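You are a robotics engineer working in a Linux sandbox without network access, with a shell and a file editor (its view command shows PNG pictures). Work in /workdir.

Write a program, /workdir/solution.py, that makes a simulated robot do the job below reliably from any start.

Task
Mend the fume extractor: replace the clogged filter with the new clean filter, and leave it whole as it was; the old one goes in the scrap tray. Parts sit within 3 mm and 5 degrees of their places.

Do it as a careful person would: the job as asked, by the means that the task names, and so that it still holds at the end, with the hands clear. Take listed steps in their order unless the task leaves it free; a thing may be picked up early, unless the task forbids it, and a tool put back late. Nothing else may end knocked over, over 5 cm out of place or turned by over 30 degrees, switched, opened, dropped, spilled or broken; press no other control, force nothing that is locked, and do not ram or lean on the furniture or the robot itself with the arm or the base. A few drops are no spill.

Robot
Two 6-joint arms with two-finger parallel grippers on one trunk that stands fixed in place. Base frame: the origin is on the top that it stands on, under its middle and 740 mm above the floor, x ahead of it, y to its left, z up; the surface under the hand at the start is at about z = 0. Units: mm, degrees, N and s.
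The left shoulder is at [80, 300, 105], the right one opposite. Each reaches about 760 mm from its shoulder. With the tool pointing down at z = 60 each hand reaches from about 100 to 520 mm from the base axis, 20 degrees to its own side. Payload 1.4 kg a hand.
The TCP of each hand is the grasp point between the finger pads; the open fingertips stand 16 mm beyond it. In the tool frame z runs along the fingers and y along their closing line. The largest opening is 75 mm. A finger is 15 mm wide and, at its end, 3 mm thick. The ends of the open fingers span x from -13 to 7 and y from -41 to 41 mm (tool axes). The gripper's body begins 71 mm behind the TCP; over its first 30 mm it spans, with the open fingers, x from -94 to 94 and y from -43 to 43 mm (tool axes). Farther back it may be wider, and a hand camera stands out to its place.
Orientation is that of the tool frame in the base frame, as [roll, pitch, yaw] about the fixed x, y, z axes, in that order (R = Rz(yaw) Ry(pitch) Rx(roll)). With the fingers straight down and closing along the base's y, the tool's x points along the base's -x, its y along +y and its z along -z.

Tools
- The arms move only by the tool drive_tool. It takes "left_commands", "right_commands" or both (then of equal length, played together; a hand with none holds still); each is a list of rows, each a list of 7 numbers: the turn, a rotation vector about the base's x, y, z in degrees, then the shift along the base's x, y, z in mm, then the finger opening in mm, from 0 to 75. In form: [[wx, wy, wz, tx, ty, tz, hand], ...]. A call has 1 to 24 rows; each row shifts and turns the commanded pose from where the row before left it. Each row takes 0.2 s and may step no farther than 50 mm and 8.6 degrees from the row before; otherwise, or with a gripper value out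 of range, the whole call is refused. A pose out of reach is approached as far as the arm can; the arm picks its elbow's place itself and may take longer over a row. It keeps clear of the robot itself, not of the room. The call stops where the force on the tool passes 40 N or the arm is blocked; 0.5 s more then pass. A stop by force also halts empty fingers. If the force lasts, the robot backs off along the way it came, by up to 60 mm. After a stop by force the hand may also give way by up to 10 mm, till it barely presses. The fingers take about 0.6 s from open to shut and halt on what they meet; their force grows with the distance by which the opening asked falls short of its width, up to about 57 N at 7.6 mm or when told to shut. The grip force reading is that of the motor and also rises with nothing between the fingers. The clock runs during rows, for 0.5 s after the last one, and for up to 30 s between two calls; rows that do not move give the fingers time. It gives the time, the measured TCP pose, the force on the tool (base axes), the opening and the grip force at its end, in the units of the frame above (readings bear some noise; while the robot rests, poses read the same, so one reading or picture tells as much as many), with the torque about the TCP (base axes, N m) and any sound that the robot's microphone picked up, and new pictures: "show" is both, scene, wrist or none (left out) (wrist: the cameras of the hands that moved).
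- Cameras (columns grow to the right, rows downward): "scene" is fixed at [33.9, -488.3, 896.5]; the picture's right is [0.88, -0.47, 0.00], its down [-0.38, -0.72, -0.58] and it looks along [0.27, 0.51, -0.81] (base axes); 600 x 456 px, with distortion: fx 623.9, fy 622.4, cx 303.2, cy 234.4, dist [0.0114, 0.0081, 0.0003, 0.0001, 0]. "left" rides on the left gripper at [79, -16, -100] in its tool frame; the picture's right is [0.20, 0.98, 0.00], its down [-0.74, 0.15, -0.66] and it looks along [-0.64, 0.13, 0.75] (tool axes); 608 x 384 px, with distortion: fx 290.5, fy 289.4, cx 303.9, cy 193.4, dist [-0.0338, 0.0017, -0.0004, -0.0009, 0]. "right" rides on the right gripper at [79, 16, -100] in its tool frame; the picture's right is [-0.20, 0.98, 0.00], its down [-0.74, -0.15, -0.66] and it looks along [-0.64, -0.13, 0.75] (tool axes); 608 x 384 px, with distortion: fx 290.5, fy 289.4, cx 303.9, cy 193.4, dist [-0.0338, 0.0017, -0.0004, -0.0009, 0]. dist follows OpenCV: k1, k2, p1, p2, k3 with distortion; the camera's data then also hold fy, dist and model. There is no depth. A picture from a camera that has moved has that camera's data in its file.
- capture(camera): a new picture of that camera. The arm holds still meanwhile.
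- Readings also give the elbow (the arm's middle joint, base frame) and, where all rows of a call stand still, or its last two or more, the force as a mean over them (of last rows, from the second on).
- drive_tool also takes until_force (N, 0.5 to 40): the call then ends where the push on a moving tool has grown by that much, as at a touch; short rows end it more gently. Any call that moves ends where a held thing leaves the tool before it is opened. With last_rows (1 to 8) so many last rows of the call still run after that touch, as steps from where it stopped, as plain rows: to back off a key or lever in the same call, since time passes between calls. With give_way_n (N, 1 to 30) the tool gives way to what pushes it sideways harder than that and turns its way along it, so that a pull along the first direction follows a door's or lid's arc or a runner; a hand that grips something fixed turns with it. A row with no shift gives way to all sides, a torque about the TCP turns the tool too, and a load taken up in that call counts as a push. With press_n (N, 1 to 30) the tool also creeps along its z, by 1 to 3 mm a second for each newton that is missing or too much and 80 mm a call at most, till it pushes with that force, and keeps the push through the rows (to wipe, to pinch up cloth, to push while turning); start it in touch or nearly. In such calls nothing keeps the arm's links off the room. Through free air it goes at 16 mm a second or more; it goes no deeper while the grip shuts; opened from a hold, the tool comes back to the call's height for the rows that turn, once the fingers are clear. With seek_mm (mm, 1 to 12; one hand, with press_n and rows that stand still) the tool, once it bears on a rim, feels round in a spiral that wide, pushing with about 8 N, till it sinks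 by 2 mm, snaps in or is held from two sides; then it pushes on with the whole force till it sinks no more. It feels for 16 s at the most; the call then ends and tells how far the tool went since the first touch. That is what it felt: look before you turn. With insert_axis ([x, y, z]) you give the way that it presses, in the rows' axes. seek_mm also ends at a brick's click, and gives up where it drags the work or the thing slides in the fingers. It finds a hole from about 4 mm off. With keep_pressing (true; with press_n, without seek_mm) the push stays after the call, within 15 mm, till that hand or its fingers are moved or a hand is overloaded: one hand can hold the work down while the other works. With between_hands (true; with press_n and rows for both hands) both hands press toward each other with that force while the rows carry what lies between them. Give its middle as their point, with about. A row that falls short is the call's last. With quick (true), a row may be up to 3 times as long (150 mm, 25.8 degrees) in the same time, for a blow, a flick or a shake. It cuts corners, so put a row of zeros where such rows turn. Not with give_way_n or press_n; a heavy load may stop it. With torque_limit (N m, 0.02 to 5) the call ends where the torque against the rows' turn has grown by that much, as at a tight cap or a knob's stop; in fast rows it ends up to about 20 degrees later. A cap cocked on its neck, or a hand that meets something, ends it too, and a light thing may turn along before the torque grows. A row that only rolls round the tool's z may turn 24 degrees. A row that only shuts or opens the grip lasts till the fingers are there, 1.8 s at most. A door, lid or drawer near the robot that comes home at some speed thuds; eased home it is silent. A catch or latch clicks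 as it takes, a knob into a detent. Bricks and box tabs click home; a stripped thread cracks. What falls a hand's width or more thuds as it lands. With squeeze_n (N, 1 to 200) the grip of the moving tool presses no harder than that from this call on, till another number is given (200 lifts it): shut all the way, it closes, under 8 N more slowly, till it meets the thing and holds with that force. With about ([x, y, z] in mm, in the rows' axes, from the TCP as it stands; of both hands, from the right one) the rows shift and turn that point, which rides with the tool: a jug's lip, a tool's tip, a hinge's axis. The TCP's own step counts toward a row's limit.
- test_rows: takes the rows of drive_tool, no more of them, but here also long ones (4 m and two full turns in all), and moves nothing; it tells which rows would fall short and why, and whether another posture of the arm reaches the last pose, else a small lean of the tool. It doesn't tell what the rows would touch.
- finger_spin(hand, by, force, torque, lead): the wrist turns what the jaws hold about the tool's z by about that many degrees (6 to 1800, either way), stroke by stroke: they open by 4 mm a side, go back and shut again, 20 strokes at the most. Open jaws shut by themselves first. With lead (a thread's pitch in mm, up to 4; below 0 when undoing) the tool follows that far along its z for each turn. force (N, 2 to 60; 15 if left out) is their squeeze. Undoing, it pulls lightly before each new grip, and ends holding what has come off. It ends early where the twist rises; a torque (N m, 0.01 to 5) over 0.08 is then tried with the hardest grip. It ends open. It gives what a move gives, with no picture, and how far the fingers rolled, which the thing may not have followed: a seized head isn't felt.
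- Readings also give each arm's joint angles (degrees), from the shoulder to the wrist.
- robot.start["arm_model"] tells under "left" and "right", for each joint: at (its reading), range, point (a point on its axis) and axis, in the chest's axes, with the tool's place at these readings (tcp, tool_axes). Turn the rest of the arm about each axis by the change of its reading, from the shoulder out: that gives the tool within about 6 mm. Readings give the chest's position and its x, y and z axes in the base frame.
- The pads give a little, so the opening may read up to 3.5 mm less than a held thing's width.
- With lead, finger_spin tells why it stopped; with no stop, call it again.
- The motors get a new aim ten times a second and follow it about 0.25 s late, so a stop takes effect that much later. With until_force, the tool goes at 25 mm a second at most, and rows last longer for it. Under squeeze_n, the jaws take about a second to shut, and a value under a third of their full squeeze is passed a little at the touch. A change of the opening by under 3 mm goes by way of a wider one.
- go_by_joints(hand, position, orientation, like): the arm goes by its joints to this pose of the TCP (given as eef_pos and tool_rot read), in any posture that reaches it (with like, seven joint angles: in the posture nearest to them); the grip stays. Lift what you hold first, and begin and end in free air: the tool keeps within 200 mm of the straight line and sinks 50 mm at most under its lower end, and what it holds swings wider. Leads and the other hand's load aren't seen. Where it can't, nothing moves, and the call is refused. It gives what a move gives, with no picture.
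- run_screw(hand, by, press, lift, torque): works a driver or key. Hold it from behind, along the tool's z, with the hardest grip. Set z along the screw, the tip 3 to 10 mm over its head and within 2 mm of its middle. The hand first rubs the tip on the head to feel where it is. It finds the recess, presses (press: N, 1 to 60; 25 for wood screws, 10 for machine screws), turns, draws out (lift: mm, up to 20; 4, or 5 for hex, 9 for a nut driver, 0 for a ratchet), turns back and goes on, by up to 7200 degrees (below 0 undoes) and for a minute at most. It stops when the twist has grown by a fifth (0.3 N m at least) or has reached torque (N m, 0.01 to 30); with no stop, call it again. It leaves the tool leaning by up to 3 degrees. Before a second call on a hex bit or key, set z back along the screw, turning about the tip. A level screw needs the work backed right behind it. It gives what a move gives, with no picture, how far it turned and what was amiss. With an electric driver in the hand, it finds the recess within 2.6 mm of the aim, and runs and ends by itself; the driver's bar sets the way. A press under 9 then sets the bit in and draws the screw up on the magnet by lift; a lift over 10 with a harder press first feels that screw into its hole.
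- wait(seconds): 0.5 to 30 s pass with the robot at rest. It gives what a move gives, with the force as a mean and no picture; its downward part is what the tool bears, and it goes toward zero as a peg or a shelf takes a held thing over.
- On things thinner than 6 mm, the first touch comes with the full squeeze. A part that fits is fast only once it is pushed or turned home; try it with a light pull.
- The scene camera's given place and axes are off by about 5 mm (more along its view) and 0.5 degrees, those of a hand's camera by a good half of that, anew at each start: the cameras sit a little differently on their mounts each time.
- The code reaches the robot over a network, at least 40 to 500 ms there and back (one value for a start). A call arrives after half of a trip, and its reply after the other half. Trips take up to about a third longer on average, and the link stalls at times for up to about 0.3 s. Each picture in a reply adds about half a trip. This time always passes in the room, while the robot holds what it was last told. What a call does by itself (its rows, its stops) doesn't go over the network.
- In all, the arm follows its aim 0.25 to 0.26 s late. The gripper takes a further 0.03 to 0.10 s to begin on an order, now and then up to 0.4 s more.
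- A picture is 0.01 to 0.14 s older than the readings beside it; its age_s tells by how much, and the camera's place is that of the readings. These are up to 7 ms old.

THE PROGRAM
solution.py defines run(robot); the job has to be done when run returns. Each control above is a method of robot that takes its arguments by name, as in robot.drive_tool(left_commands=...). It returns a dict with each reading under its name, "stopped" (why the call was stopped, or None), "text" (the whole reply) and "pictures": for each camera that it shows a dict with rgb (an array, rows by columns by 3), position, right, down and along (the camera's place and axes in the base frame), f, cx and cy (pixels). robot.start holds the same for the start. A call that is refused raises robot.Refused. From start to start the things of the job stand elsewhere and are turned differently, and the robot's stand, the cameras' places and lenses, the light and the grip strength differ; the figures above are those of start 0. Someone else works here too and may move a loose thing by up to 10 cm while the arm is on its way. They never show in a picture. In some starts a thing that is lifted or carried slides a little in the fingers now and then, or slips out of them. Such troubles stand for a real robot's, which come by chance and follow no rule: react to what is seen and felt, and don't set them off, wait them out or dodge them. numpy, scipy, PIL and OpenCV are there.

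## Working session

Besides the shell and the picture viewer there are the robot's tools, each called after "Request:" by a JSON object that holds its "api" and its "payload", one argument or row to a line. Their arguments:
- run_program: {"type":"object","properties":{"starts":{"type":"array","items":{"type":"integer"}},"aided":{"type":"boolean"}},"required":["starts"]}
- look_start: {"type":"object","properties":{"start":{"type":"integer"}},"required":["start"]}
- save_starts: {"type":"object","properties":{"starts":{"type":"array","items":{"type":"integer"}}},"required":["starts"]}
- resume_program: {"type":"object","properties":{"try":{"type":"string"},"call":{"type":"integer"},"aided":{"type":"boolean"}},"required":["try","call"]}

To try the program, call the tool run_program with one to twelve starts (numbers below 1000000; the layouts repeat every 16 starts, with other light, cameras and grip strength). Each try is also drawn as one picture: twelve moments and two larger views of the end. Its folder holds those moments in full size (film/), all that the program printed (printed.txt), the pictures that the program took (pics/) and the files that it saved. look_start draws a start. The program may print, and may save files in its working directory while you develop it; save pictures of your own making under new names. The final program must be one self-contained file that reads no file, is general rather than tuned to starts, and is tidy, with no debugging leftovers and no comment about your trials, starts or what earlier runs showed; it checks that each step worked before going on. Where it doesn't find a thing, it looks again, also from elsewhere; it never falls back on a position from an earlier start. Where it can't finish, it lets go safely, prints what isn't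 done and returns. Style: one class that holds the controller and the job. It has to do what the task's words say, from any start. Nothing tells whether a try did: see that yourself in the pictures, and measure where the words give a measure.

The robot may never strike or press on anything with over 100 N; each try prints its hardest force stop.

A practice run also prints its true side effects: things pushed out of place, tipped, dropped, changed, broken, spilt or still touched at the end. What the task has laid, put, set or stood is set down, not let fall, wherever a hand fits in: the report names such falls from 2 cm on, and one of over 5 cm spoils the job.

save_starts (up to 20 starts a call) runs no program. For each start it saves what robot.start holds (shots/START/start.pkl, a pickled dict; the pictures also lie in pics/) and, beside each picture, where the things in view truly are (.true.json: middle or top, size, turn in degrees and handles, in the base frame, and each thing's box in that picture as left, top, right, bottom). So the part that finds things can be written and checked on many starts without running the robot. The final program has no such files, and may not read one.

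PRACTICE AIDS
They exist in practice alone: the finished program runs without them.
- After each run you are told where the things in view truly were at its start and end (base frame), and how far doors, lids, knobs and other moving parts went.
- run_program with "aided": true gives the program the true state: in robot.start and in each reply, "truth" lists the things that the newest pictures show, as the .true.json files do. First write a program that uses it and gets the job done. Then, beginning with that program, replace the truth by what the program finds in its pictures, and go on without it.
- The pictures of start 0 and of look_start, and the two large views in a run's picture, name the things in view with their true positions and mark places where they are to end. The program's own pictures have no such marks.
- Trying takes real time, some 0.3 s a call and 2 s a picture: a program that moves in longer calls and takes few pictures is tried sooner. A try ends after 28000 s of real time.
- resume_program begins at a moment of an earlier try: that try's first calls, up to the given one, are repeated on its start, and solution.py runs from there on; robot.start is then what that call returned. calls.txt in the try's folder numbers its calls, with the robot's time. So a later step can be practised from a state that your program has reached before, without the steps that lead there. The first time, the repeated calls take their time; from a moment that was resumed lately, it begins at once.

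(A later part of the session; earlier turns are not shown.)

```bash
cd /workdir; ls; wc -l src/*; cat src/00_head.py src/10_geom.py src/15_kin.py
```

```text
base_x.py
build.sh
dev_tail.py
ed.py
kin.py
lib.py
mock.py
moved.py
pics
plan.py
refine.py
res.py
rp.py
runs
sf.py
shots
solution.py
src
src_bak1
start0
t1.py
t10.py
t11.py
t12.py
t13.py
t14.py
t15.py
t16.py
t17.py
t18.py
t19.py
t2.py
t20.py
t21.py
t22.py
t23.py
t24.py
t25.py
t26.py
t3.py
t4.py
t5.py
t6.py
t7.py
t8.py
t9.py
u.py
v
vis0.py
x2.py
    8 src/00_head.py
   55 src/10_geom.py
  106 src/15_kin.py
  149 src/20_models.py
  254 src/30_vision.py
  573 src/40_job.py
 1145 total
from types import SimpleNamespace

import cv2
import numpy as np
from numpy.linalg import inv, norm
from scipy import ndimage
from scipy.spatial.transform import Rotation

# ---------------------------------------------------------------- geometry

UP = np.array([0.0, 0.0, 1.0])


def rot(vector):
    """Rotation matrix of a rotation vector in degrees."""
    return Rotation.from_rotvec(np.asarray(vector, float), degrees=True).as_matrix()


def rotvec(matrix):
    return Rotation.from_matrix(matrix[..., :3, :3]).as_rotvec(degrees=True)


def pose(position=(0, 0, 0), axes=np.eye(3)):
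    """A 4x4 frame, or a stack of them."""
    frame = np.tile(np.eye(4), np.broadcast_shapes(np.shape(position)[:-1], np.shape(axes)[:-2]) + (1, 1))
    frame[..., :3, :3], frame[..., :3, 3] = axes, position
    return frame


def flat(position, yaw):
    return pose(position, rot(np.multiply.outer(yaw, UP)))


def raised(frame, height):
    return pose(UP * height) @ frame


def apply(frame, points):
    shift = frame[:3, 3] if frame.ndim == 2 else frame[..., None, :3, 3]
    return np.asarray(points, float) @ frame[..., :3, :3].swapaxes(-1, -2) + shift


def yaw_of(frame):
    return np.degrees(np.arctan2(frame[1, 0], frame[0, 0]))


def wrap(angle, period=360):
    return (angle + period / 2) % period - period / 2


def turned_like(frame, model, period):
    """Of the frames that look the same every `period` degrees, the one that lies most like the model."""
    return frame @ flat((0, 0, 0), period * round(wrap(yaw_of(model) - yaw_of(frame)) / period))


def unit(vectors):
    return vectors / np.maximum(norm(vectors, axis=-1, keepdims=True), 1e-9)


def corners(half, z=0.0):
    a, b = np.broadcast_to(half, 2)
    return np.array([(-a, -b, z), (a, -b, z), (a, b, z), (-a, b, z)], float)

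# ---------------------------------------------------------------- kinematics

JOINTS = [0, 1, 3, 4, 5, 6]
DOWN = np.diag([-1.0, 1.0, -1.0])
FINGERTIP = np.array([-1.8, 0.0, 16.0])
HAND_OUTLINE = np.array([(x, y, z) for x, width, z in (
    (-2, 20, 16), (5, 26, -7), (-30, 22, -7), (-39, 23, -17), (-48, 24, -27), (-66, 30, -47), (5, 43, -47),
    (-94, 45, -71), (0, 62, -60), (50, 30, -90), (96, 35, -82)) for y in (-width, 0, width)])


def make_chain(start, hand):
    model = start["arm_model"][hand]
    chest = pose(start["chest position"], Rotation.from_matrix(np.array(start["chest axes"]).T).as_matrix())
    tool = pose(model["tcp"], Rotation.from_matrix(np.array(model["tool_axes"]).T).as_matrix())
    limits = np.array(model["range"], float)[JOINTS]
    limits[2, 0] += 18  # keep the elbow from stretching out
    return SimpleNamespace(at=np.array(model["at"])[JOINTS], limits=limits, tool=chest @ tool,
                           point=apply(chest, model["point"])[JOINTS],
                           axis=unit(np.array(model["axis"])[JOINTS] @ chest[:3, :3].T))


def forward(chain, angles):
    """Tool frames for rows of joint angles, with each joint's axis and a point on it."""
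    frames = np.tile(np.eye(4), (len(angles), 1, 1))
    axes, points = [], []
    for k in range(6):
        axes.append(frames[:, :3, :3] @ chain.axis[k])
        points.append(frames[:, :3, :3] @ chain.point[k] + frames[:, :3, 3])
        turn = rot(np.outer(angles[:, k] - chain.at[k], chain.axis[k]))
        frames = frames @ pose(chain.point[k] - turn @ chain.point[k], turn)
    return frames @ chain.tool, np.stack(axes, 1), np.stack(points, 1)


def bearing(chain, frames):
    """The tool's azimuth round the arm's base, and its heading counted from that azimuth."""
    x, y = np.moveaxis(frames[..., :2, 3] - chain.point[0, :2], -1, 0)
    azimuth = np.degrees(np.arctan2(y, x))
    return azimuth, wrap(np.degrees(np.arctan2(-frames[..., 0, 1], frames[..., 1, 1])) - azimuth)


def inverse(chain, frames):
    """Joint angles for tool frames, and which of them were solved."""
    angles = np.tile(chain.at, (len(frames), 1))
    for k, turn in zip((0, 5), np.subtract(bearing(chain, frames), np.array(bearing(chain, chain.tool))[:, None])):
        angles[:, k] += turn * np.sign(chain.axis[k, 2])
    todo = np.arange(len(frames))
    for _ in range(14):
        now, axes, points = forward(chain, angles[todo])
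        error = np.hstack([frames[todo, :3, 3] - now[:, :3, 3],
                           rotvec(frames[todo, :3, :3] @ now[:, :3, :3].swapaxes(1, 2))])
        jacobian = np.concatenate([np.radians(np.cross(axes, now[:, None, :3, 3] - points)), axes], 2)
        step = np.linalg.solve(jacobian @ jacobian.swapaxes(1, 2) + 1e-3 * np.eye(6), jacobian @ error[..., None])[..., 0]
        angles[todo] += step * np.minimum(1, 25 / (np.abs(step).max(1, keepdims=True) + 1e-9))
        todo = todo[norm(error, axis=1) > 0.05]
        if not len(todo):
            break
    return angles, ~np.isin(np.arange(len(frames)), todo)


def joint_room(arm, frames):
    """Degrees left to the nearest joint stop at these true tool frames; negative if out of reach."""
    frames = np.asarray(frames)
    angles, solved = inverse(arm.chain, frames.reshape(-1, 4, 4))
    angles -= arm.offset
    room = np.minimum(angles - arm.chain.limits[:, 0], arm.chain.limits[:, 1] - angles).min(1)
    return np.where(solved, room, -90).reshape(frames.shape[:-2])


def with_offset(chain, frames, offset):
    """The tool frames that result when the joints stand off by `offset`."""
    frames = np.asarray(frames)
    return forward(chain, inverse(chain, frames.reshape(-1, 4, 4))[0] + offset)[0].reshape(frames.shape)


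def grip_on(part, turn, pitch):
    """The tool's frame in the part's frame when the fingers hold the part's tab."""
    axes = rot(UP * turn) @ rot((0, -pitch, 0)) @ DOWN
    tip = UP * (part.deck + part.grip_gap + 7 * abs(np.sin(np.radians(pitch))))
    return pose(tip - axes @ FINGERTIP, axes)


def leaned(arm, frames):
    """The tool frames, each leaning outward just as far as the arm needs to reach it."""
    outward = unit((frames[:, :3, 3] - arm.chain.point[0]) * (1, 1, 0))
    leans = np.arange(0, 41, 3)
    turns = rot((leans[:, None, None] * np.cross(outward, UP)).reshape(-1, 3)).reshape(len(leans), -1, 3, 3)
    options = pose(frames[:, :3, 3], turns @ frames[:, :3, :3])
    merit = np.minimum(joint_room(arm, options), 1.5) - 0.01 * leans[:, None]
    return options[merit.argmax(0), np.arange(len(frames))]


def way_between(chain, start, end):
    """Tool frames along a line that keeps off the arm's base; the wrist turns the way that is open to it."""
    ends = np.array([start, end])
    azimuths, headings = bearing(chain, ends)
    yaws = azimuths + headings
    count = int(max(norm(end[:2, 3] - start[:2, 3]) / 22, abs(yaws[1] - yaws[0]) / 6)) + 2
    positions = np.linspace(start[:3, 3], end[:3, 3], count)
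    outward = (positions - chain.point[0]) * (1, 1, 0)
    radii = norm(outward, axis=1)
    positions += unit(outward) * (min(185, radii[0], radii[-1]) - radii).clip(0)[:, None]
    yaw = bearing(chain, pose(positions))[0] + np.linspace(*headings, count)
    first, last = rot(np.outer(-yaws, UP)) @ ends[:, :3, :3]
    tilts = rot(np.linspace(np.zeros(3), rotvec(last @ first.T), count)) @ first
    return pose(positions, rot(np.outer(yaw, UP)) @ tilts)
```

```bash
cd /workdir; cat src/20_models.py src/30_vision.py
```

```text
# ---------------------------------------------------------------- shapes of the things
# A shape is a set of points on the edges of its faces. Each edge says in which colour
# channels its own face stands out from what lies beyond it.

CONTRASTS = ("light", "teal", "warm", "dark", "unteal", "cold")
ANY = " ".join(CONTRASTS)

# Colours as (light, teal, warm) against the wooden table top, each with its tolerance.
WOOD = ((-0.05, 0.01, 0), (0.65, 0.14, 0.105))
BLUE = ((-0.3, 0.33, -0.6), (0.5, 0.2, 0.11))
TEAL = ((-0.4, 0.58, -0.45), (0.9, 0.3, 0.17))
RED = ((-0.3, -0.65, 0.25), (0.8, 0.4, 0.25))
BLACK = ((-0.8, 0.18, -0.25), (0.7, 0.13, 0.11))
GREY = ((-0.25, 0.16, -0.21), (0.95, 0.12, 0.1))
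BROWN = ((-1.0, 0.01, -0.06), (0.75, 0.12, 0.1))


def edge(a, b, inward, normal, outline, crease="", step=6):
    """Points from a to b on a face; `crease` holds where the adjoining face is in view too."""
    a, b = np.asarray(a, float), np.asarray(b, float)
    length = norm(b - a)
    count = max(2, round(length / step))
    share = (np.arange(count)[:, None] + 0.5) / count
    flags = [name in names.split() for names in (outline, crease) for name in CONTRASTS]
    same = np.r_[(b - a) / length, inward, normal, flags]
    return np.hstack([a + share * (b - a), np.tile(same, (count, 1))])


def ring(half, z, outline, crease="", hole=False, step=6):
    """The four edges of a level face, or of a hole in it."""
    c = corners(half, z)
    return [edge(a, b, unit((a + b) * (1, 1, 0)) * (1 if hole else -1), UP, outline, crease, step)
            for a, b in zip(c, np.roll(c, -1, 0))]


def walls(half, low, high, outline, upright=True):
    """The lower and the upright edges of a block's four sides."""
    c = corners(half, low)
    edges = []
    for a, b in zip(c, np.roll(c, -1, 0)):
        normal, along, rise = unit((a + b) * (1, 1, 0)), unit(b - a), UP * (high - low)
        edges.append(edge(a, b, UP, normal, outline))
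        if upright:
            edges += [edge(a, a + rise, along, normal, outline), edge(b, b + rise, -along, normal, outline)]
    return edges


def strip(start, end, y, width, z, outline, crease):
    """The two long edges of a bar that runs along x."""
    return [edge((start, y + s * width / 2, z), (end, y + s * width / 2, z), (0, -s, 0), UP, outline, crease)
            for s in (-1, 1)]


def block(half, low, high):
    a, b = np.broadcast_to(half, 2)
    return [(-a, -b, low), (a, b, high)]


def hollow(outer, inner, low, high):
    return [[(-outer, -outer, low), (-inner, outer, high)], [(inner, -outer, low), (outer, outer, high)],
            [(-outer, -outer, low), (outer, -inner, high)], [(-outer, inner, low), (outer, outer, high)]]


def dots(half, z, count=6):
    """Points evenly along the sides of a level rectangle."""
    c = corners(half, z)
    return np.vstack([np.linspace(a, b, count, endpoint=False) for a, b in zip(c, np.roll(c, -1, 0))])


def shape(name, edges, solids, half, deck, top, **more):
    """`deck` is the height of the broad upper face, `top` that of the highest point."""
    data = np.vstack(edges)
    return SimpleNamespace(
        name=name, edges=data, point=data[:, 0:3], along=data[:, 3:6], inward=data[:, 6:9], normal=data[:, 9:12],
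        outline=data[:, 12:18] > 0, crease=data[:, 18:24] > 0, solids=np.array(solids, float).reshape(-1, 2, 3),
        half=half, deck=deck, top=top, **more)


def filter_shape(name, colour):
    edges = ring(50, 20, ANY, "light") + ring(46.1, 20, "light", "light", hole=True)
    edges += walls(50, 1.5, 20, ANY, upright=False) + ring((17.9, 5), 33.7, "light", "light")
    edges += strip(-46, -18, 0, 10, 20, "light", "light") + strip(18, 46, 0, 10, 20, "light", "light")
    return shape(name, edges, [block(50, 0, 20), block((17.9, 5), 20, 33.7)], 50, 20, 34,
                 colour=colour, inside=np.vstack([dots(43, 20), dots(25, 20, 3)]), outside=dots(63, 12),
                 tab=10, grip_gap=1.0, seat=50)


def grille_shape():
    edges = ring(60, 10, "dark unteal") + walls(60, 6.5, 10, "dark unteal", upright=False)
    edges += ring(47.4, 10, ANY, "light", hole=True) + strip(-47, 47, 0, 14, 10, ANY, "light")
    for y in (-36, -26, -16, 16, 26, 36):
        edges += strip(-47, 47, y, 3.8, 10, ANY, "light")
    solids = hollow(60, 47.4, 6.5, 10) + [block((47, 7), 6.5, 10), block((20, 6), 10, 28)]
    return shape("grille", edges, solids, 60, 10, 28,
                 colour=BLACK, inside=np.vstack([dots(54, 10), dots((35, 1), 10, 3)]), outside=dots(70, 8),
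                 tab=12, grip_gap=3.2, seat=86)


def housing_shape():
    edges = ring(68, 92, "teal", "teal light", step=4) + walls(68, 2, 92, "teal dark")
    edges += ring(52.8, 92, "light", "light", hole=True) + ring(50.7, 90.3, "light teal", "light teal", hole=True)
    return shape("extractor", edges, hollow(68, 52.8, 0, 92) + hollow(68, 50.7, 0, 90.3) + [block(68, 0, 50)],
                 68, 92, 92, colour=TEAL, inside=dots(64, 92, 8), outside=np.vstack([dots(82, 92), dots(35, 92, 3)]))


def tray_shape():
    edges = np.vstack(ring((84, 98.5), 28, "unteal") + walls((82, 97), 3, 28, "unteal", upright=False))
    straight = (np.abs(edges[:, 0]) < 69) | (np.abs(edges[:, 1]) < 84)
    return shape("scrap tray", edges[straight], [], (85, 100), 28, 28, colour=RED, floor=4,
                 inside=np.vstack([dots((76, 91), 24), dots(45, 15, 3)]), outside=dots((96, 111), 20))


def fitted(part):
    """The part together with the housing that it sits in, in the part's frame."""
    lift = UP * part.seat
    edges = HOUSING.edges.copy()
    edges[:, :3] -= lift
    return shape(part.name, [part.edges, edges], np.vstack([part.solids, HOUSING.solids - lift]),
                 HOUSING.half, part.deck, max(part.top, HOUSING.top - part.seat),
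                 colour=TEAL, inside=HOUSING.inside - lift, outside=HOUSING.outside - lift)


def finger_sections(opening, side):
    """Cross-sections of a finger from its tip up: outer, inner and far corner (tool frame)."""
    sections = np.array([[(5.2, 3, 16), (5.2, 0, 16), (-8.8, 0.4, 16)],
                         [(3.7, 8, -7.3), (3.7, 0, -7.3), (-29.8, 1.6, -7.3)],
                         [(4.6, 23.5, -47.3), (4.6, 0, -47.3), (-65.8, 3.7, -47.3)],
                         [(6, 25, -62), (6, 0, -62), (-66, 3.7, -62)]])
    return (sections + (0, opening / 2, 0)) * (1, side, 1)


def fingers_shape(opening):
    edges = []
    for side in (-1, 1):
        tip, knee, root, _ = finger_sections(opening, side)
        front, pad = (1, 0, 0), (0, -side, 0)
        for a, b, inward, normal in ((tip[0], knee[0], pad, front), (knee[0], root[0], pad, front),
                                     (tip[0], tip[1], -UP, front), (tip[1], tip[2], -UP, pad),
                                     (tip[2], knee[2], front, pad), (knee[2], root[2], front, pad)):
            edges.append(edge(a, b, inward, normal, "dark", step=2.5))
    return shape("fingers", edges, [], 0, 0, 0)


HOUSING = housing_shape()
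TRAY = tray_shape()
GRILLE = grille_shape()
CLEAN = filter_shape("clean filter", GREY)
CLOGGED = filter_shape("clogged filter", BROWN)

# ---------------------------------------------------------------- pictures

NEUTRAL = 0.4  # the support at which an edge point speaks neither for nor against a pose
DOUBT = 0.6  # what a pose loses for lying one spread off the guess


def channels(rgb):
    """Lightness, tealness and warmth on a log scale, so that shade changes only the first."""
    r, g, b = np.moveaxis(np.log(rgb.astype(np.float32) + 15), -1, 0)
    return np.stack([(r + g + b) / 3, g - r - 1.3 * np.maximum(b - g - 0.15, 0), (r - b) / 2], -1)


def faint_slope(light):
    """The slope at which an edge counts half; it is lower in a blurred picture."""
    fine, coarse = (cv2.dilate(np.hypot(*np.gradient(image)), np.ones((5, 5)))
                    for image in (light, cv2.GaussianBlur(light, (0, 0), 2.5)))
    strong = coarse > np.percentile(coarse, 90)
    return 0.035 * float(np.clip((np.median(fine[strong] / coarse[strong]) ** 2 - 1) / 8, 0.35, 1)) ** 0.75


def make_view(picture):
    axes = Rotation.from_matrix(np.array([picture["right"], picture["down"], picture["along"]]).T)
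    rgb = np.asarray(picture["rgb"])
    image = channels(cv2.GaussianBlur(rgb.astype(np.float32), (0, 0), 0.6))
    return SimpleNamespace(
        frame=pose(picture["position"], axes.as_matrix()), rgb=rgb,
        focal=np.array([picture["f"], picture.get("fy", picture["f"])]),
        centre=np.array([picture["cx"], picture["cy"]]), dist=picture.get("dist", np.zeros(5)),
        image=image, faint=faint_slope(image[..., 0]),
        open=np.pad(np.ones(np.subtract(rgb.shape[:2], 6), np.uint8), 3))


def project(view, points):
    """Pixels of points given in the base frame."""
    local = (points - view.frame[:3, 3]) @ view.frame[:3, :3]
    depth = np.maximum(local[..., 2], 1)
    x, y = local[..., 0] / depth, local[..., 1] / depth
    r = np.minimum(x * x + y * y, 3)
    k1, k2, p1, p2, k3 = view.dist
    gain = 1 + r * (k1 + r * (k2 + r * k3))
    bent = np.stack([x * gain + 2 * p1 * x * y + p2 * (r + 2 * x * x),
                     y * gain + 2 * p2 * x * y + p1 * (r + 2 * y * y)], -1)
    return bent * view.focal + view.centre


def sample(image, pixels):
    grid = np.clip(pixels, -1e4, 1e4).astype(np.float32).reshape(len(pixels), -1, 2)
    values = cv2.remap(image, grid, None, cv2.INTER_LINEAR, borderMode=cv2.BORDER_REPLICATE)
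    return values.reshape(pixels.shape[:-1] + image.shape[2:])


def mask_out(view, points, margin=3):
    """Shut out the part of the picture that these points span."""
    hull = cv2.convexHull(np.rint(project(view, points).clip(-5e3, 5e3)).astype(np.int32))
    cv2.fillConvexPoly(view.open, hull, 0)
    cv2.polylines(view.open, [hull], True, 0, 2 * margin)


def mask_hand(view, tool, opening):
    mask_out(view, apply(tool, [(6, y, z) for y in (-62, 62) for z in (-60, -95)]))
    for side in (-1, 1):
        sections = finger_sections(opening, side)
        for pair in zip(sections, sections[1:]):
            mask_out(view, apply(tool, np.vstack(pair)))


def mask_arm(view, joints, tool):
    """Shut out an arm that stands in the picture, from its joints and its tool."""
    ball = 48 * unit(np.vstack([np.eye(3), -np.eye(3), corners(1, 1), corners(1, -1)]))
    shoulder, elbow, wrist = joints[1:4]
    forearm = unit(wrist - elbow)
    kink = elbow + 55 * forearm + 50 * unit(np.cross(np.cross(forearm, elbow - shoulder), forearm))
    chain = np.vstack([joints[:3], kink, joints[3:], apply(tool, (0, 0, -75))])
    for a, b in zip(chain, chain[1:]):
        mask_out(view, np.vstack([a + ball, b + ball]), 1)
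    mask_out(view, apply(tool, np.vstack([corners((12, 44), 16), corners((40, 55), -75) - (40, 0, 0)])), 1)
    mask_out(view, apply(tool, np.vstack([corners(12, -100), corners(18, -100) + (82, 0, 0)])), 1)


def without(view, part, frame):
    """The same view with a part shut out."""
    rest = SimpleNamespace(**{**vars(view), "open": view.open.copy()})
    low = part.solids[:, 0, 2].min()
    mask_out(rest, apply(frame, np.vstack([corners(part.half, low), corners(part.half, part.deck)])), 1)
    return rest


def hidden(points, eye, thing, frame):
    """Which points the thing at `frame` hides from the eye."""
    back = inv(frame)
    start = apply(back, points)[:, None]
    ray = apply(back, eye) - start
    ray[np.abs(ray) < 1e-6] = 1e-6
    a, b = (thing.solids[:, 0] + 0.2 - start) / ray, (thing.solids[:, 1] - 0.2 - start) / ray
    return (np.maximum(np.minimum(a, b).max(2), 0) < np.maximum(a, b).min(2)).any(1)


def edge_points(view, thing, frame, covers=(), masked_too=False):
    """The thing's edge points in sight: pixels, directions, contrasts and their motion per pose change."""
    eye, axes = view.frame[:3, 3], frame[:3, :3].T
    points = apply(frame, thing.point)
    sight = unit(eye - points)
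    inward = thing.inward @ axes
    contrast = np.where(((sight * inward).sum(1) < -0.12)[:, None], thing.crease, thing.outline)
    keep = ((sight * (thing.normal @ axes)).sum(1) > 0.12) & contrast.any(1)
    pixel = project(view, points)
    keep &= (np.abs(pixel / view.centre - 1) < 1.15).all(1) if masked_too else sample(view.open, pixel) > 0
    for other, place in [(thing, frame), *covers]:
        keep[keep] = ~hidden(points[keep], eye, other, place)
    points, inward, pixel = points[keep], inward[keep], pixel[keep]
    along = unit(project(view, points + thing.along[keep] @ axes) - pixel)
    across = along[:, ::-1] * (1, -1)
    across *= np.sign(((project(view, points + inward) - pixel) * across).sum(1))[:, None]
    shift = np.stack([((project(view, points + e) - pixel) * across).sum(1) for e in np.eye(3)], 1)
    turn = np.radians(np.cross(points - apply(frame, UP * thing.deck), shift))
    return SimpleNamespace(pixel=pixel, along=along, across=across, contrast=contrast[keep], motion=np.hstack([shift, turn]))


def responses(view, edges, reach):
    """In half-pixel steps across each edge point: edge strength from 0 to 1, slope, and what is in sight."""
    steps = np.arange(-2 * reach - 1, 2 * reach + 2) / 2
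    line = edges.pixel[:, None] + steps[:, None] * edges.across[:, None]
    profile = sum(sample(view.image, line + k * edges.along[:, None]) for k in (-2, -1, 0, 1, 2)) / 5
    slope = profile[:, 2:] - profile[:, :-2]
    slope = (np.concatenate([slope, -slope], 2).clip(0) * edges.contrast[:, None]).max(2)
    seen = sample(view.open, line[:, 1:-1]) > 0
    peak = slope >= ndimage.maximum_filter1d(slope, 3, axis=1)
    return seen * peak * slope ** 2 / (slope ** 2 + view.faint ** 2), slope, seen


def nudged(thing, frame, change):
    """The frame after a shift and a turn about the middle of the thing's deck."""
    pivot = apply(frame, UP * thing.deck)
    return pose(pivot + change[:3], rot(change[3:])) @ pose(-pivot) @ frame


def change_between(thing, start, end):
    deck = UP * thing.deck
    return np.r_[apply(end, deck) - apply(start, deck), rotvec(end @ inv(start))]


def spread_out(strength, width):
    """Let each edge also count, more weakly, up to `width` pixels away."""
    offsets = np.arange(-2 * width, 2 * width + 1) / (2 * width + 1)
    return ndimage.grey_dilation(strength, structure=-offsets[None] ** 2, mode="constant")


def rough_fits(view, thing, guess, spread, covers, count=5):
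    """The most promising poses from a random search that narrows down round the guess."""
    edges = edge_points(view, thing, guess, covers, masked_too=True)
    if len(edges.pixel) < 12:
        return []
    reach = int(np.clip(2.5 * np.median(norm(edges.motion * spread, axis=1)), 4, 70))
    strength, _, seen = responses(view, edges, reach)
    random = np.random.default_rng(0)
    per_pixel = np.minimum(1 / np.sqrt((edges.motion ** 2).mean(0) + 1e-6), spread / 2)
    rows = np.arange(len(strength))
    trials = random.normal(size=(5000, 6)) * spread
    for width in (max(reach // 8, 3), 3, 2):
        cells = np.rint(2 * (trials @ edges.motion.T + reach)).astype(int).clip(0, 4 * reach)
        gain = np.maximum(spread_out(strength, width), ~seen * NEUTRAL)
        scores = gain[rows, cells].sum(1) - DOUBT * ((trials / spread) ** 2).sum(1)
        ranked, leaders = trials[np.argsort(-scores)[:600]], []
        while len(ranked) and len(leaders) < 20:
            leaders.append(ranked[0])
            ranked = ranked[np.sqrt((((ranked - ranked[0]) @ edges.motion.T) ** 2).mean(1)) > width * 0.7]
        trials = np.repeat(leaders, 150, 0)
        trials += random.normal(size=trials.shape) * per_pixel * width * 0.4 * random.random((len(trials), 1)) ** 0.3
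    return [nudged(thing, guess, change) for change in leaders[:count]]


def polish(view, thing, frame, guess, spread, covers):
    """Least squares on the nearest edges; returns the pose with its support and score."""
    for reach in (4, 3, 2, 2):
        edges = edge_points(view, thing, frame, covers)
        if len(edges.pixel) < 12:
            return None
        strength, slope, _ = responses(view, edges, reach)
        steps = np.arange(-2 * reach, 2 * reach + 1) / 2
        rows = np.arange(len(slope))
        best = (strength * np.exp(-(steps / reach) ** 2))[:, 1:-1].argmax(1) + 1
        a, b, c = (slope[rows, best + k] for k in (-1, 0, 1))
        offset = steps[best] + (0.25 * (a - c) / np.minimum(a - 2 * b + c, -1e-6)).clip(-0.3, 0.3)
        prior, drift = np.diag(1 / spread ** 2), change_between(thing, guess, frame)
        change = np.zeros(6)
        for _ in range(5):
            support = strength[rows, best] / (1 + ((offset - edges.motion @ change) / (0.5 * reach)) ** 2) ** 2
            weighted = edges.motion.T * support * 0.5
            change = np.linalg.solve(weighted @ edges.motion + prior, weighted @ offset - prior @ drift)
        frame = nudged(thing, frame, change)
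    excess = ((change_between(thing, guess, frame) / spread) ** 2).sum()
    return SimpleNamespace(frame=frame, support=support.mean(), score=(support - NEUTRAL).sum() - DOUBT * excess)


def fit(view, thing, guess, spread, covers=()):
    """The best pose near the guess; `spread` is its doubt in mm along and degrees about x, y, z."""
    spread = np.asarray(spread, float)
    return best_of(polish(view, thing, start, guess, spread, covers)
                   for start in [guess, *rough_fits(view, thing, guess, spread, covers)])


TABLE_DEPTH = 500  # the leaflet, with its drawings of the same things, stands farther back
TABLE = np.stack(np.meshgrid(np.arange(0, 600, 5.0), np.arange(-500, 500, 5.0), [0.0], indexing="ij"), -1)[:, :, 0]


def wood_colour(view):
    """The table top's colour in this picture."""
    pixels = project(view, TABLE[20:95:2, 15:-15:2])
    light, teal, warm = colours = sample(view.image, pixels)[sample(view.open, pixels) > 0].T
    wooden = (light > 4.2) & (np.abs(teal + 0.22) < 0.17) & (np.abs(warm - 0.3) < 0.17)
    return np.median(colours[:, wooden], 1) if wooden.sum() > 50 else np.array([4.9, -0.2, 0.26])


def likeness(view, colour):
    """For each pixel, how like this colour it is, from 0 to 1."""
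    middle, tolerance = colour
    distance = (((view.image - wood_colour(view) - middle) / tolerance) ** 2).sum(-1)
    return (view.open / (1 + distance ** 3)).astype(np.float32)


def search(view, thing, height, spread, covers=()):
    """Look all over the table for a thing that stands at about this height."""
    match = likeness(view, thing.colour)

    def patch_score(frames):
        inside, outside = (sample(match, project(view, apply(frames, points))).mean(-1)
                           for points in (thing.inside, thing.outside))
        return inside - outside

    cells = TABLE[4:102:2, 6:-6:2].reshape(-1, 3) + UP * height
    cells = cells[np.argsort(-patch_score(pose(cells)))[:250]]
    frames = flat(cells[:, None], np.arange(0, 180, 10.0)).reshape(-1, 4, 4)
    scores = patch_score(frames)
    fits = []
    for _ in range(4):
        best = scores.argmax()
        if scores[best] < 0.15:
            break
        fits += [fit(view, thing, frames[best] @ flat((0, 0, 0), turn), spread, covers) for turn in (0, 90)]
        scores[norm(frames[:, :3, 3] - frames[best, :3, 3], axis=1) < 25] = 0
    return best_of(found for found in fits if found and found.support > 0.53 and found.score > 12
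                   and found.frame[0, 3] < TABLE_DEPTH and coloured(view, thing, found.frame, match))


def coloured(view, thing, frame, match):
    pixels = project(view, apply(frame, thing.inside))
    return sample(match, pixels).sum() > 0.3 * max(sample(view.open, pixels).sum(), 4)


def best_of(fits):
    """The best of the fits that can be trusted, if there is one."""
    trusted = [found for found in fits if found and found.support > 0.47 and found.score > 6]
    return max(trusted, key=lambda found: found.score, default=None)
```

```bash
cd /workdir; sed -n 1,330p src/40_job.py
```

```text
# ---------------------------------------------------------------- the job

PITCHES = (0, 8, -8, 16, -16, 24, -24)
OPENING = 30  # the fingertips then stand over two of the grille's bars and cannot slip between them
AMPLE = 10  # degrees of joint room beyond which a posture gets no better
DETOUR = 5  # what setting a part down on the way costs, in the same measure
UNFIT = -100
TRUNK = 50  # radius of the foot of the robot's trunk
JOINT_DOUBT = np.array([0.5, 0.7, 1.0, 2.2, 2.2, 1.0])

# How far a thing may lie from where it is expected: mm along and degrees about x, y, z.
IN_SCENE = (8, 8, 2, 0.5, 0.5, 6)
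FIRST_SIGHT = (10, 10, 6, 2.5, 2.5, 5)
FOLLOWED = (2.5, 2.5, 2.5, 1, 1, 1.5)
FALLEN = (14, 14, 10, 9, 9, 10)

# Where the left hand rests and where it looks from, as x, y, z and yaw; mirrored for the right.
REST = (245, 340, 165, 0)
LOOKOUTS = ((240, 170, 195, -30), (370, 230, 195, -15), (240, 190, 195, -110), (330, 90, 195, -55))


class FilterChange:
    """Drives both arms by what the cameras show, and changes the extractor's filter.

    Frames are kept in the base frame as the things truly stand. Each arm learns how far
    its joint readings are off, and the last millimetres go by its own camera.
    A step that fails raises RuntimeError and is tried again from a fresh look.
    """

    def __init__(self, robot):
        self.robot = robot
        self.reply = robot.start
        self.arms = [self.make_arm(hand, side) for hand, side in (("left", 1), ("right", -1))]
        self.place = {}
        self.lost = {thing.name for thing in (HOUSING, TRAY, CLEAN)}
        self.seated = [CLOGGED, GRILLE]
        self.scene_shift = np.zeros(3)
        self.housing_in_scene = None
        self.bare = {colour: np.zeros(TABLE.shape[:2], bool) for colour in (WOOD, BLUE)}
        self.unseen = (TABLE[..., 0] < TABLE_DEPTH - 40) & (np.abs(TABLE[..., 1]) < 420)
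        self.bad_spots = []

    def make_arm(self, hand, side):
        arm = SimpleNamespace(hand=hand, side=side, chain=make_chain(self.reply, hand), offset=np.zeros(6),
                              doubt=np.diag(JOINT_DOUBT ** 2), opening=self.reply[hand + "_opening"],
                              load=None, held=None, resting=False)
        view, tool = make_view(self.reply["pictures"][hand]), self.reading(arm)
        fingers = fit(view, fingers_shape(arm.opening), tool, (3, 3, 3, 0.3, 0.3, 0.3))
        arm.camera = inv(fingers.frame if fingers else tool) @ view.frame
        return arm

    # ---- moving

    def reading(self, arm):
        axes = Rotation.from_euler("xyz", self.reply[arm.hand + "_tool_rot"], degrees=True)
        return pose(self.reply[arm.hand + "_eef_pos"], axes.as_matrix())

    def tool(self, arm):
        return with_offset(arm.chain, self.reading(arm), arm.offset)

    def drive(self, arm, path, stride=30, **options):
        """Move the tool through these frames, from where it is read to be; tells whether it was stopped."""
        rows, now = [], self.reading(arm)
        for aim in with_offset(arm.chain, path, -arm.offset):
            step = np.r_[rotvec(aim @ inv(now)), aim[:3, 3] - now[:3, 3]]
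            count = int(max(norm(step[:3]) / 7, norm(step[3:]) / stride)) + 1
            rows += [[*(step / count).tolist(), arm.opening]] * count
            now = aim
        return self.send(arm, rows + [[0] * 6 + [arm.opening]] * 2, **options)

    def send(self, arm, rows, **options):
        arm.resting = False
        for first in range(0, len(rows), 24):
            self.reply = self.robot.drive_tool(**{arm.hand + "_commands": rows[first:first + 24]}, **options)
            if arm.load and self.reply[arm.hand + "_opening"] < arm.load.tab - 5:
                part, arm.load = arm.load, None
                self.place[part.name] = self.tool(arm) @ arm.held
                self.lost.add(part.name)
                raise RuntimeError(f"the {part.name} slipped out of the fingers")
            if self.reply["stopped"]:
                return True
        return False

    def set_fingers(self, arm, opening):
        arm.opening = opening
        self.send(arm, [[0] * 6 + [opening]] * 4)

    def rise(self, arm, height):
        self.drive(arm, leaned(arm, np.array([raised(self.tool(arm), h) for h in (height / 2, height)])), stride=14)

    def headroom(self, arm, path):
        """How much higher each frame of the path has to be for the hand and its load to pass over all."""
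        body = HAND_OUTLINE
        if arm.load:
            body = np.vstack([body, apply(arm.held, dots(arm.load.half, 0, 4))])
        points = apply(path, body)
        floor = np.full(points.shape[:2], 55.0 if arm.load and HOUSING.name not in self.lost else 130.0)
        for thing in (HOUSING, GRILLE, CLOGGED, CLEAN):
            if thing.name in self.place and thing is not arm.load:
                frame = self.place[thing.name]
                top = apply(frame, np.vstack([corners(thing.half, thing.deck), UP * thing.top]))[:, 2].max()
                over = np.abs(apply(inv(flat(frame[:3, 3], yaw_of(frame))), points)[..., :2]).max(-1) < thing.half + 30
                floor[over] = np.maximum(floor[over], top + 17)
        return (floor - points[..., 2]).max(1)

    def travel(self, arm, end):
        """Go up, across and down to a tool frame, with the other arm out of the way."""
        upright = way_between(arm.chain, self.tool(arm), end)
        apart = np.abs(np.subtract.outer(*[np.arange(len(upright))] * 2))
        for _ in range(3):
            needed = upright[:, 2, 3] + self.headroom(arm, leaned(arm, upright)).clip(0)
            upright[:, 2, 3] = (needed - 22 * (apart - 1).clip(0)).max(1)
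        if self.drive(arm, leaned(arm, np.array([*upright, end]))):
            raise RuntimeError(f"the {arm.hand} arm was stopped on its way")

    def go_to_post(self, arm, post):
        x, y, z, yaw = post
        self.travel(arm, flat((x, y * arm.side, z), yaw * arm.side) @ pose(axes=DOWN))
        arm.resting = post == REST

    def rest(self, but=None):
        for arm in self.arms:
            if arm is not but and not arm.resting:
                self.go_to_post(arm, REST)

    # ---- seeing

    def capture(self, camera):
        return make_view(self.robot.capture(camera=camera)["pictures"][camera])

    def hand_view(self, arm):
        """A new picture from the hand's camera; brings the held part's place up to date and shuts it out."""
        view, tool = self.capture(arm.hand), self.tool(arm)
        view.frame = tool @ arm.camera
        mask_hand(view, tool, self.reply[arm.hand + "_opening"])
        if not arm.load:
            return view
        guess = tool @ arm.held
        covers = self.covers(guess)
        found = best_of(fit(view, arm.load, guess, spread, covers) for spread in ((1.5,) * 6, (5, 5, 5, 5, 5, 2)))
        if found:
            arm.held = inv(tool) @ found.frame
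        return view if self.sunk(arm.load, tool @ arm.held) else without(view, arm.load, tool @ arm.held)

    def covers(self, frame):
        """The housing, if it may hide some of a part that lies at this frame."""
        housing = self.place.get(HOUSING.name)
        return [(HOUSING, housing)] if housing is not None and norm(housing[:2, 3] - frame[:2, 3]) < 200 else []

    def sunk(self, part, frame):
        return any(norm(housing[:2, 3] - frame[:2, 3]) < 20 and frame[2, 3] + part.deck < housing[2, 3] + HOUSING.top
                   for _, housing in self.covers(frame))

    def scene_view(self):
        """A new picture from the fixed camera, with the robot shut out; notes where table and board are bare."""
        view = self.capture("scene")
        view.frame = pose(self.scene_shift) @ view.frame
        for arm in self.arms:
            tool = self.tool(arm)
            mask_arm(view, forward(arm.chain, inverse(arm.chain, tool[None])[0])[2][0], tool)
            if arm.load:
                view = without(view, arm.load, tool @ arm.held)
        mask_out(view, np.vstack([corners(18, 70), corners(18, 0.7 * view.frame[2, 3])]))
        pixels = project(view, TABLE + self.scene_shift)
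        hid = sample(cv2.erode(view.open, np.ones((27, 27))), pixels) == 0
        for colour, bare in self.bare.items():
            self.bare[colour] = bare & hid | (sample(likeness(view, colour), pixels) > 0.25)
        self.unseen &= hid & ~self.bare[WOOD] & ~self.bare[BLUE]
        return view

    def whole(self, thing):
        """The housing for a part that sits in it, else the thing itself."""
        return HOUSING if any(thing is part for part in self.seated) else thing

    def look_of(self, thing):
        """The shape that a thing shows at present, and how high that shape's frame lies over the thing's."""
        if self.seated and self.whole(thing) is HOUSING:
            top = self.seated[-1]
            return fitted(top), top.seat - (0 if thing is HOUSING else thing.seat)
        return thing, 0

    def note(self, thing, frame):
        """Keep a thing's place; the housing and the parts that sit in it go together."""
        if self.whole(thing) is not thing:
            thing, frame = HOUSING, frame @ pose(-UP * thing.seat)
        if thing.name in self.place:
            period = 90 if thing is HOUSING and self.whole(GRILLE) is GRILLE else 180
            frame = turned_like(frame, self.place[thing.name], period)
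        self.place[thing.name] = frame
        self.lost.discard(thing.name)
        if thing is HOUSING:
            self.place.update({part.name: frame @ pose(UP * part.seat) for part in self.seated})

    def spot(self, view, thing, spread):
        """Search a whole picture for a thing."""
        look, lift = self.look_of(thing)
        if thing is HOUSING or thing is TRAY:
            found = search(view, look, lift, spread)
        else:
            covers = [(HOUSING, self.place[HOUSING.name])] if HOUSING.name in self.place else []
            heights = (8, 50, 88) if spread is FALLEN else (3,)
            found = best_of(search(view, look, height, spread, covers) for height in heights)
        if found:
            found.frame = found.frame @ pose(-UP * lift)
        return found

    def find(self, *things):
        """Look for those of the things whose place is not known, from ever more viewpoints."""
        tour = [(None, None), (None, REST)] + [(arm, post) for post in LOOKOUTS for arm in self.arms]
        for mover, post in tour:
            missing = [thing for thing in things if thing.name in self.lost]
            if not missing:
                return
            if post:
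                self.rest(but=mover)
            if mover:
                self.go_to_post(mover, post)
            scene, close = self.scene_view(), [self.hand_view(arm) for arm in ([mover] if mover else self.arms)]
            for thing in missing:
                found = self.spot(scene, thing, IN_SCENE)
                if found and thing is HOUSING:
                    self.housing_in_scene = found.frame
                found = found or best_of(self.spot(view, thing, FIRST_SIGHT) for view in close)
                if not found and thing.name in self.place and thing is not HOUSING and thing is not TRAY:
                    found = best_of(self.spot(view, thing, FALLEN) for view in (scene, *close))
                if found:
                    self.note(thing, found.frame)
        for thing in things:
            if thing.name in self.lost:
                raise RuntimeError(f"the {thing.name} is nowhere to be seen")

    def follow(self, view, thing, spread=FOLLOWED):
        """Find a thing near its known place in a hand's picture."""
        look, lift = self.look_of(thing)
        guess = self.place[thing.name] @ pose(UP * lift)
        covers = self.covers(guess) if look is thing and thing is not HOUSING else []
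        found = fit(view, look, guess, spread, covers)
        if found:
            found.frame = found.frame @ pose(-UP * lift)
        return found

    def confirm(self, thing, found):
        if not found:
            self.lost.add(self.whole(thing).name)
            raise RuntimeError(f"the {self.whole(thing).name} is not where it was")
        self.note(thing, found.frame)

    def sight(self, arm, thing):
        """Bring a thing's place up to date by the hand's camera."""
        self.confirm(thing, self.follow(self.hand_view(arm), thing))

    def calibrate(self, arm, thing, height):
        """A thing that stands level at a known height shows how far the arm's joints are off."""
        before, frame = self.tool(arm), self.place[thing.name]
        _, (axes,), (points,) = forward(arm.chain, inverse(arm.chain, before[None])[0])
        middle = apply(frame, UP * thing.deck)
        effect = np.vstack([np.radians(np.cross(axes, middle - points))[:, 2], axes[:, 0], axes[:, 1]])
        miss = np.r_[height + thing.deck - middle[2], np.degrees(np.cross(frame[:3, 2], UP))[:2]]
        arm.doubt += np.diag((0.15 * JOINT_DOUBT) ** 2)
        weight = inv(effect @ arm.doubt @ effect.T + np.diag([2.0 if thing is HOUSING else 3.5, 0.4, 0.4]) ** 2)
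        if miss @ weight @ miss < 12:
            gain = arm.doubt @ effect.T @ weight
            arm.offset += gain @ miss
            arm.doubt -= gain @ effect @ arm.doubt
            self.note(thing, self.tool(arm) @ inv(before) @ frame)

    # ---- planning

    def holds(self, part):
        """The ways of holding a part by its tab."""
        return [SimpleNamespace(arm=arm, turn=turn, grip=grip_on(part, turn, pitch), cost=0.25 * abs(pitch), need=3.5)
                for arm in self.arms for turn in (0, 180) for pitch in PITCHES]

    def present_hold(self, arm):
        return SimpleNamespace(arm=arm, grip=inv(arm.held), cost=0, need=0.5)

    def ease(self, hold, frames):
        """How well a hold serves at each of these frames of the part; far below zero where it does not."""
        tools = frames @ hold.grip
        room = joint_room(hold.arm, tools)
        high = frames[:, 2, 3] > 40
        if high.any():
            over_rim = pose(np.outer((HOUSING.top + 6 - frames[high, 2, 3]).clip(0), UP)) @ tools[high]
            room[high] = np.minimum(room[high], 1.5 * joint_room(hold.arm, over_rim))
        points = apply(inv(self.place[HOUSING.name]) @ tools, HAND_OUTLINE)
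        across, above = np.abs(points[..., :2]).max(-1), points[..., 2] - HOUSING.top
        gap = np.maximum(np.abs(across - 59.5) - 8.5, above).min(-1)
        gap = np.minimum(gap, norm(apply(tools, HAND_OUTLINE)[..., :2], axis=-1).min(-1) - TRUNK)
        room = np.minimum(room, (gap - 2) * np.where(high, 2, 0.35))
        return np.minimum(room, AMPLE) - hold.cost + UNFIT * (room < hold.need)

    def goals(self, part, target):
        """The frames in which a part may end in the housing or in the tray, each with its merit."""
        if target is TRAY:
            shifts = np.array([(x, y, TRAY.floor) for x in (-10, 0, 10) for y in (-22, 0, 22)])
            frames = flat(shifts[:, None], np.arange(0, 360, 90)).reshape(-1, 4, 4)
            return self.level(TRAY) @ frames, -0.1 * norm(frames[:, :2, 3], axis=1)
        return self.level(HOUSING) @ flat(UP * part.seat, np.array([0, 180])), np.array([0, -2 * (part is GRILLE)])

    def level(self, thing):
        frame = self.place[thing.name]
        return flat(apply(frame, UP * thing.deck) * (1, 1, 0), yaw_of(frame))

    def free_spots(self, part):
        """Frames in which a part would lie on the bare table or board, each with its merit."""
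        table = TABLE + self.scene_shift
        vacant = norm(table, axis=-1) > TRUNK + 10
        for thing in (HOUSING, TRAY, GRILLE, CLOGGED, CLEAN):
            if thing.name in self.place and thing is not part:
                vacant &= (np.abs(apply(inv(self.level(thing)), table)[..., :2]) > thing.half).any(-1)
        frames = flat(table[22:92:3, 22:-22:3].reshape(-1, 1, 3), np.arange(0, 180, 30.0)).reshape(-1, 4, 4)
        footprint = np.vstack([dots(part.half, 0, 8), dots(part.half * 0.6, 0, 4), dots(part.half * 0.2, 0, 1)])
        cells = (apply(frames, footprint) - table[0, 0])[..., 1::-1] / 5
        margin = np.zeros(len(frames))
        for bare in (self.bare[WOOD] | self.unseen, self.bare[BLUE]):
            space = ndimage.distance_transform_edt(vacant & ndimage.binary_closing(bare, np.ones((4, 4))))
            margin = np.maximum(margin, 5 * sample(space.astype(np.float32), cells).min(1))
        for middle, radius in [(arm.chain.point[0], 170) for arm in self.arms] + [(bad, 35) for bad in self.bad_spots]:
            margin[norm(frames[:, :2, 3] - middle[:2], axis=1) < radius] = 0
        merit = 0.3 * (margin.clip(0, 32) - 32) - 8 * sample(self.unseen.astype(np.float32), cells).mean(1)
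        best = np.flatnonzero(margin > 7)
        best = best[np.argsort(-merit[best])]
        best = best[np.unique(np.geomspace(1, len(best), 1500).astype(int) - 1)] if len(best) > 700 else best
        return np.vstack([frames[best], frames[best] @ flat((0, 0, 0), 180)]), np.tile(merit[best], 2)

    def route(self, part, target, holds):
        """The best hold, where it takes the part next, and whether that is the target.

        With no target, or one that the hold cannot reach, the part goes to a bare spot of the
        table from which it can be taken on.
```

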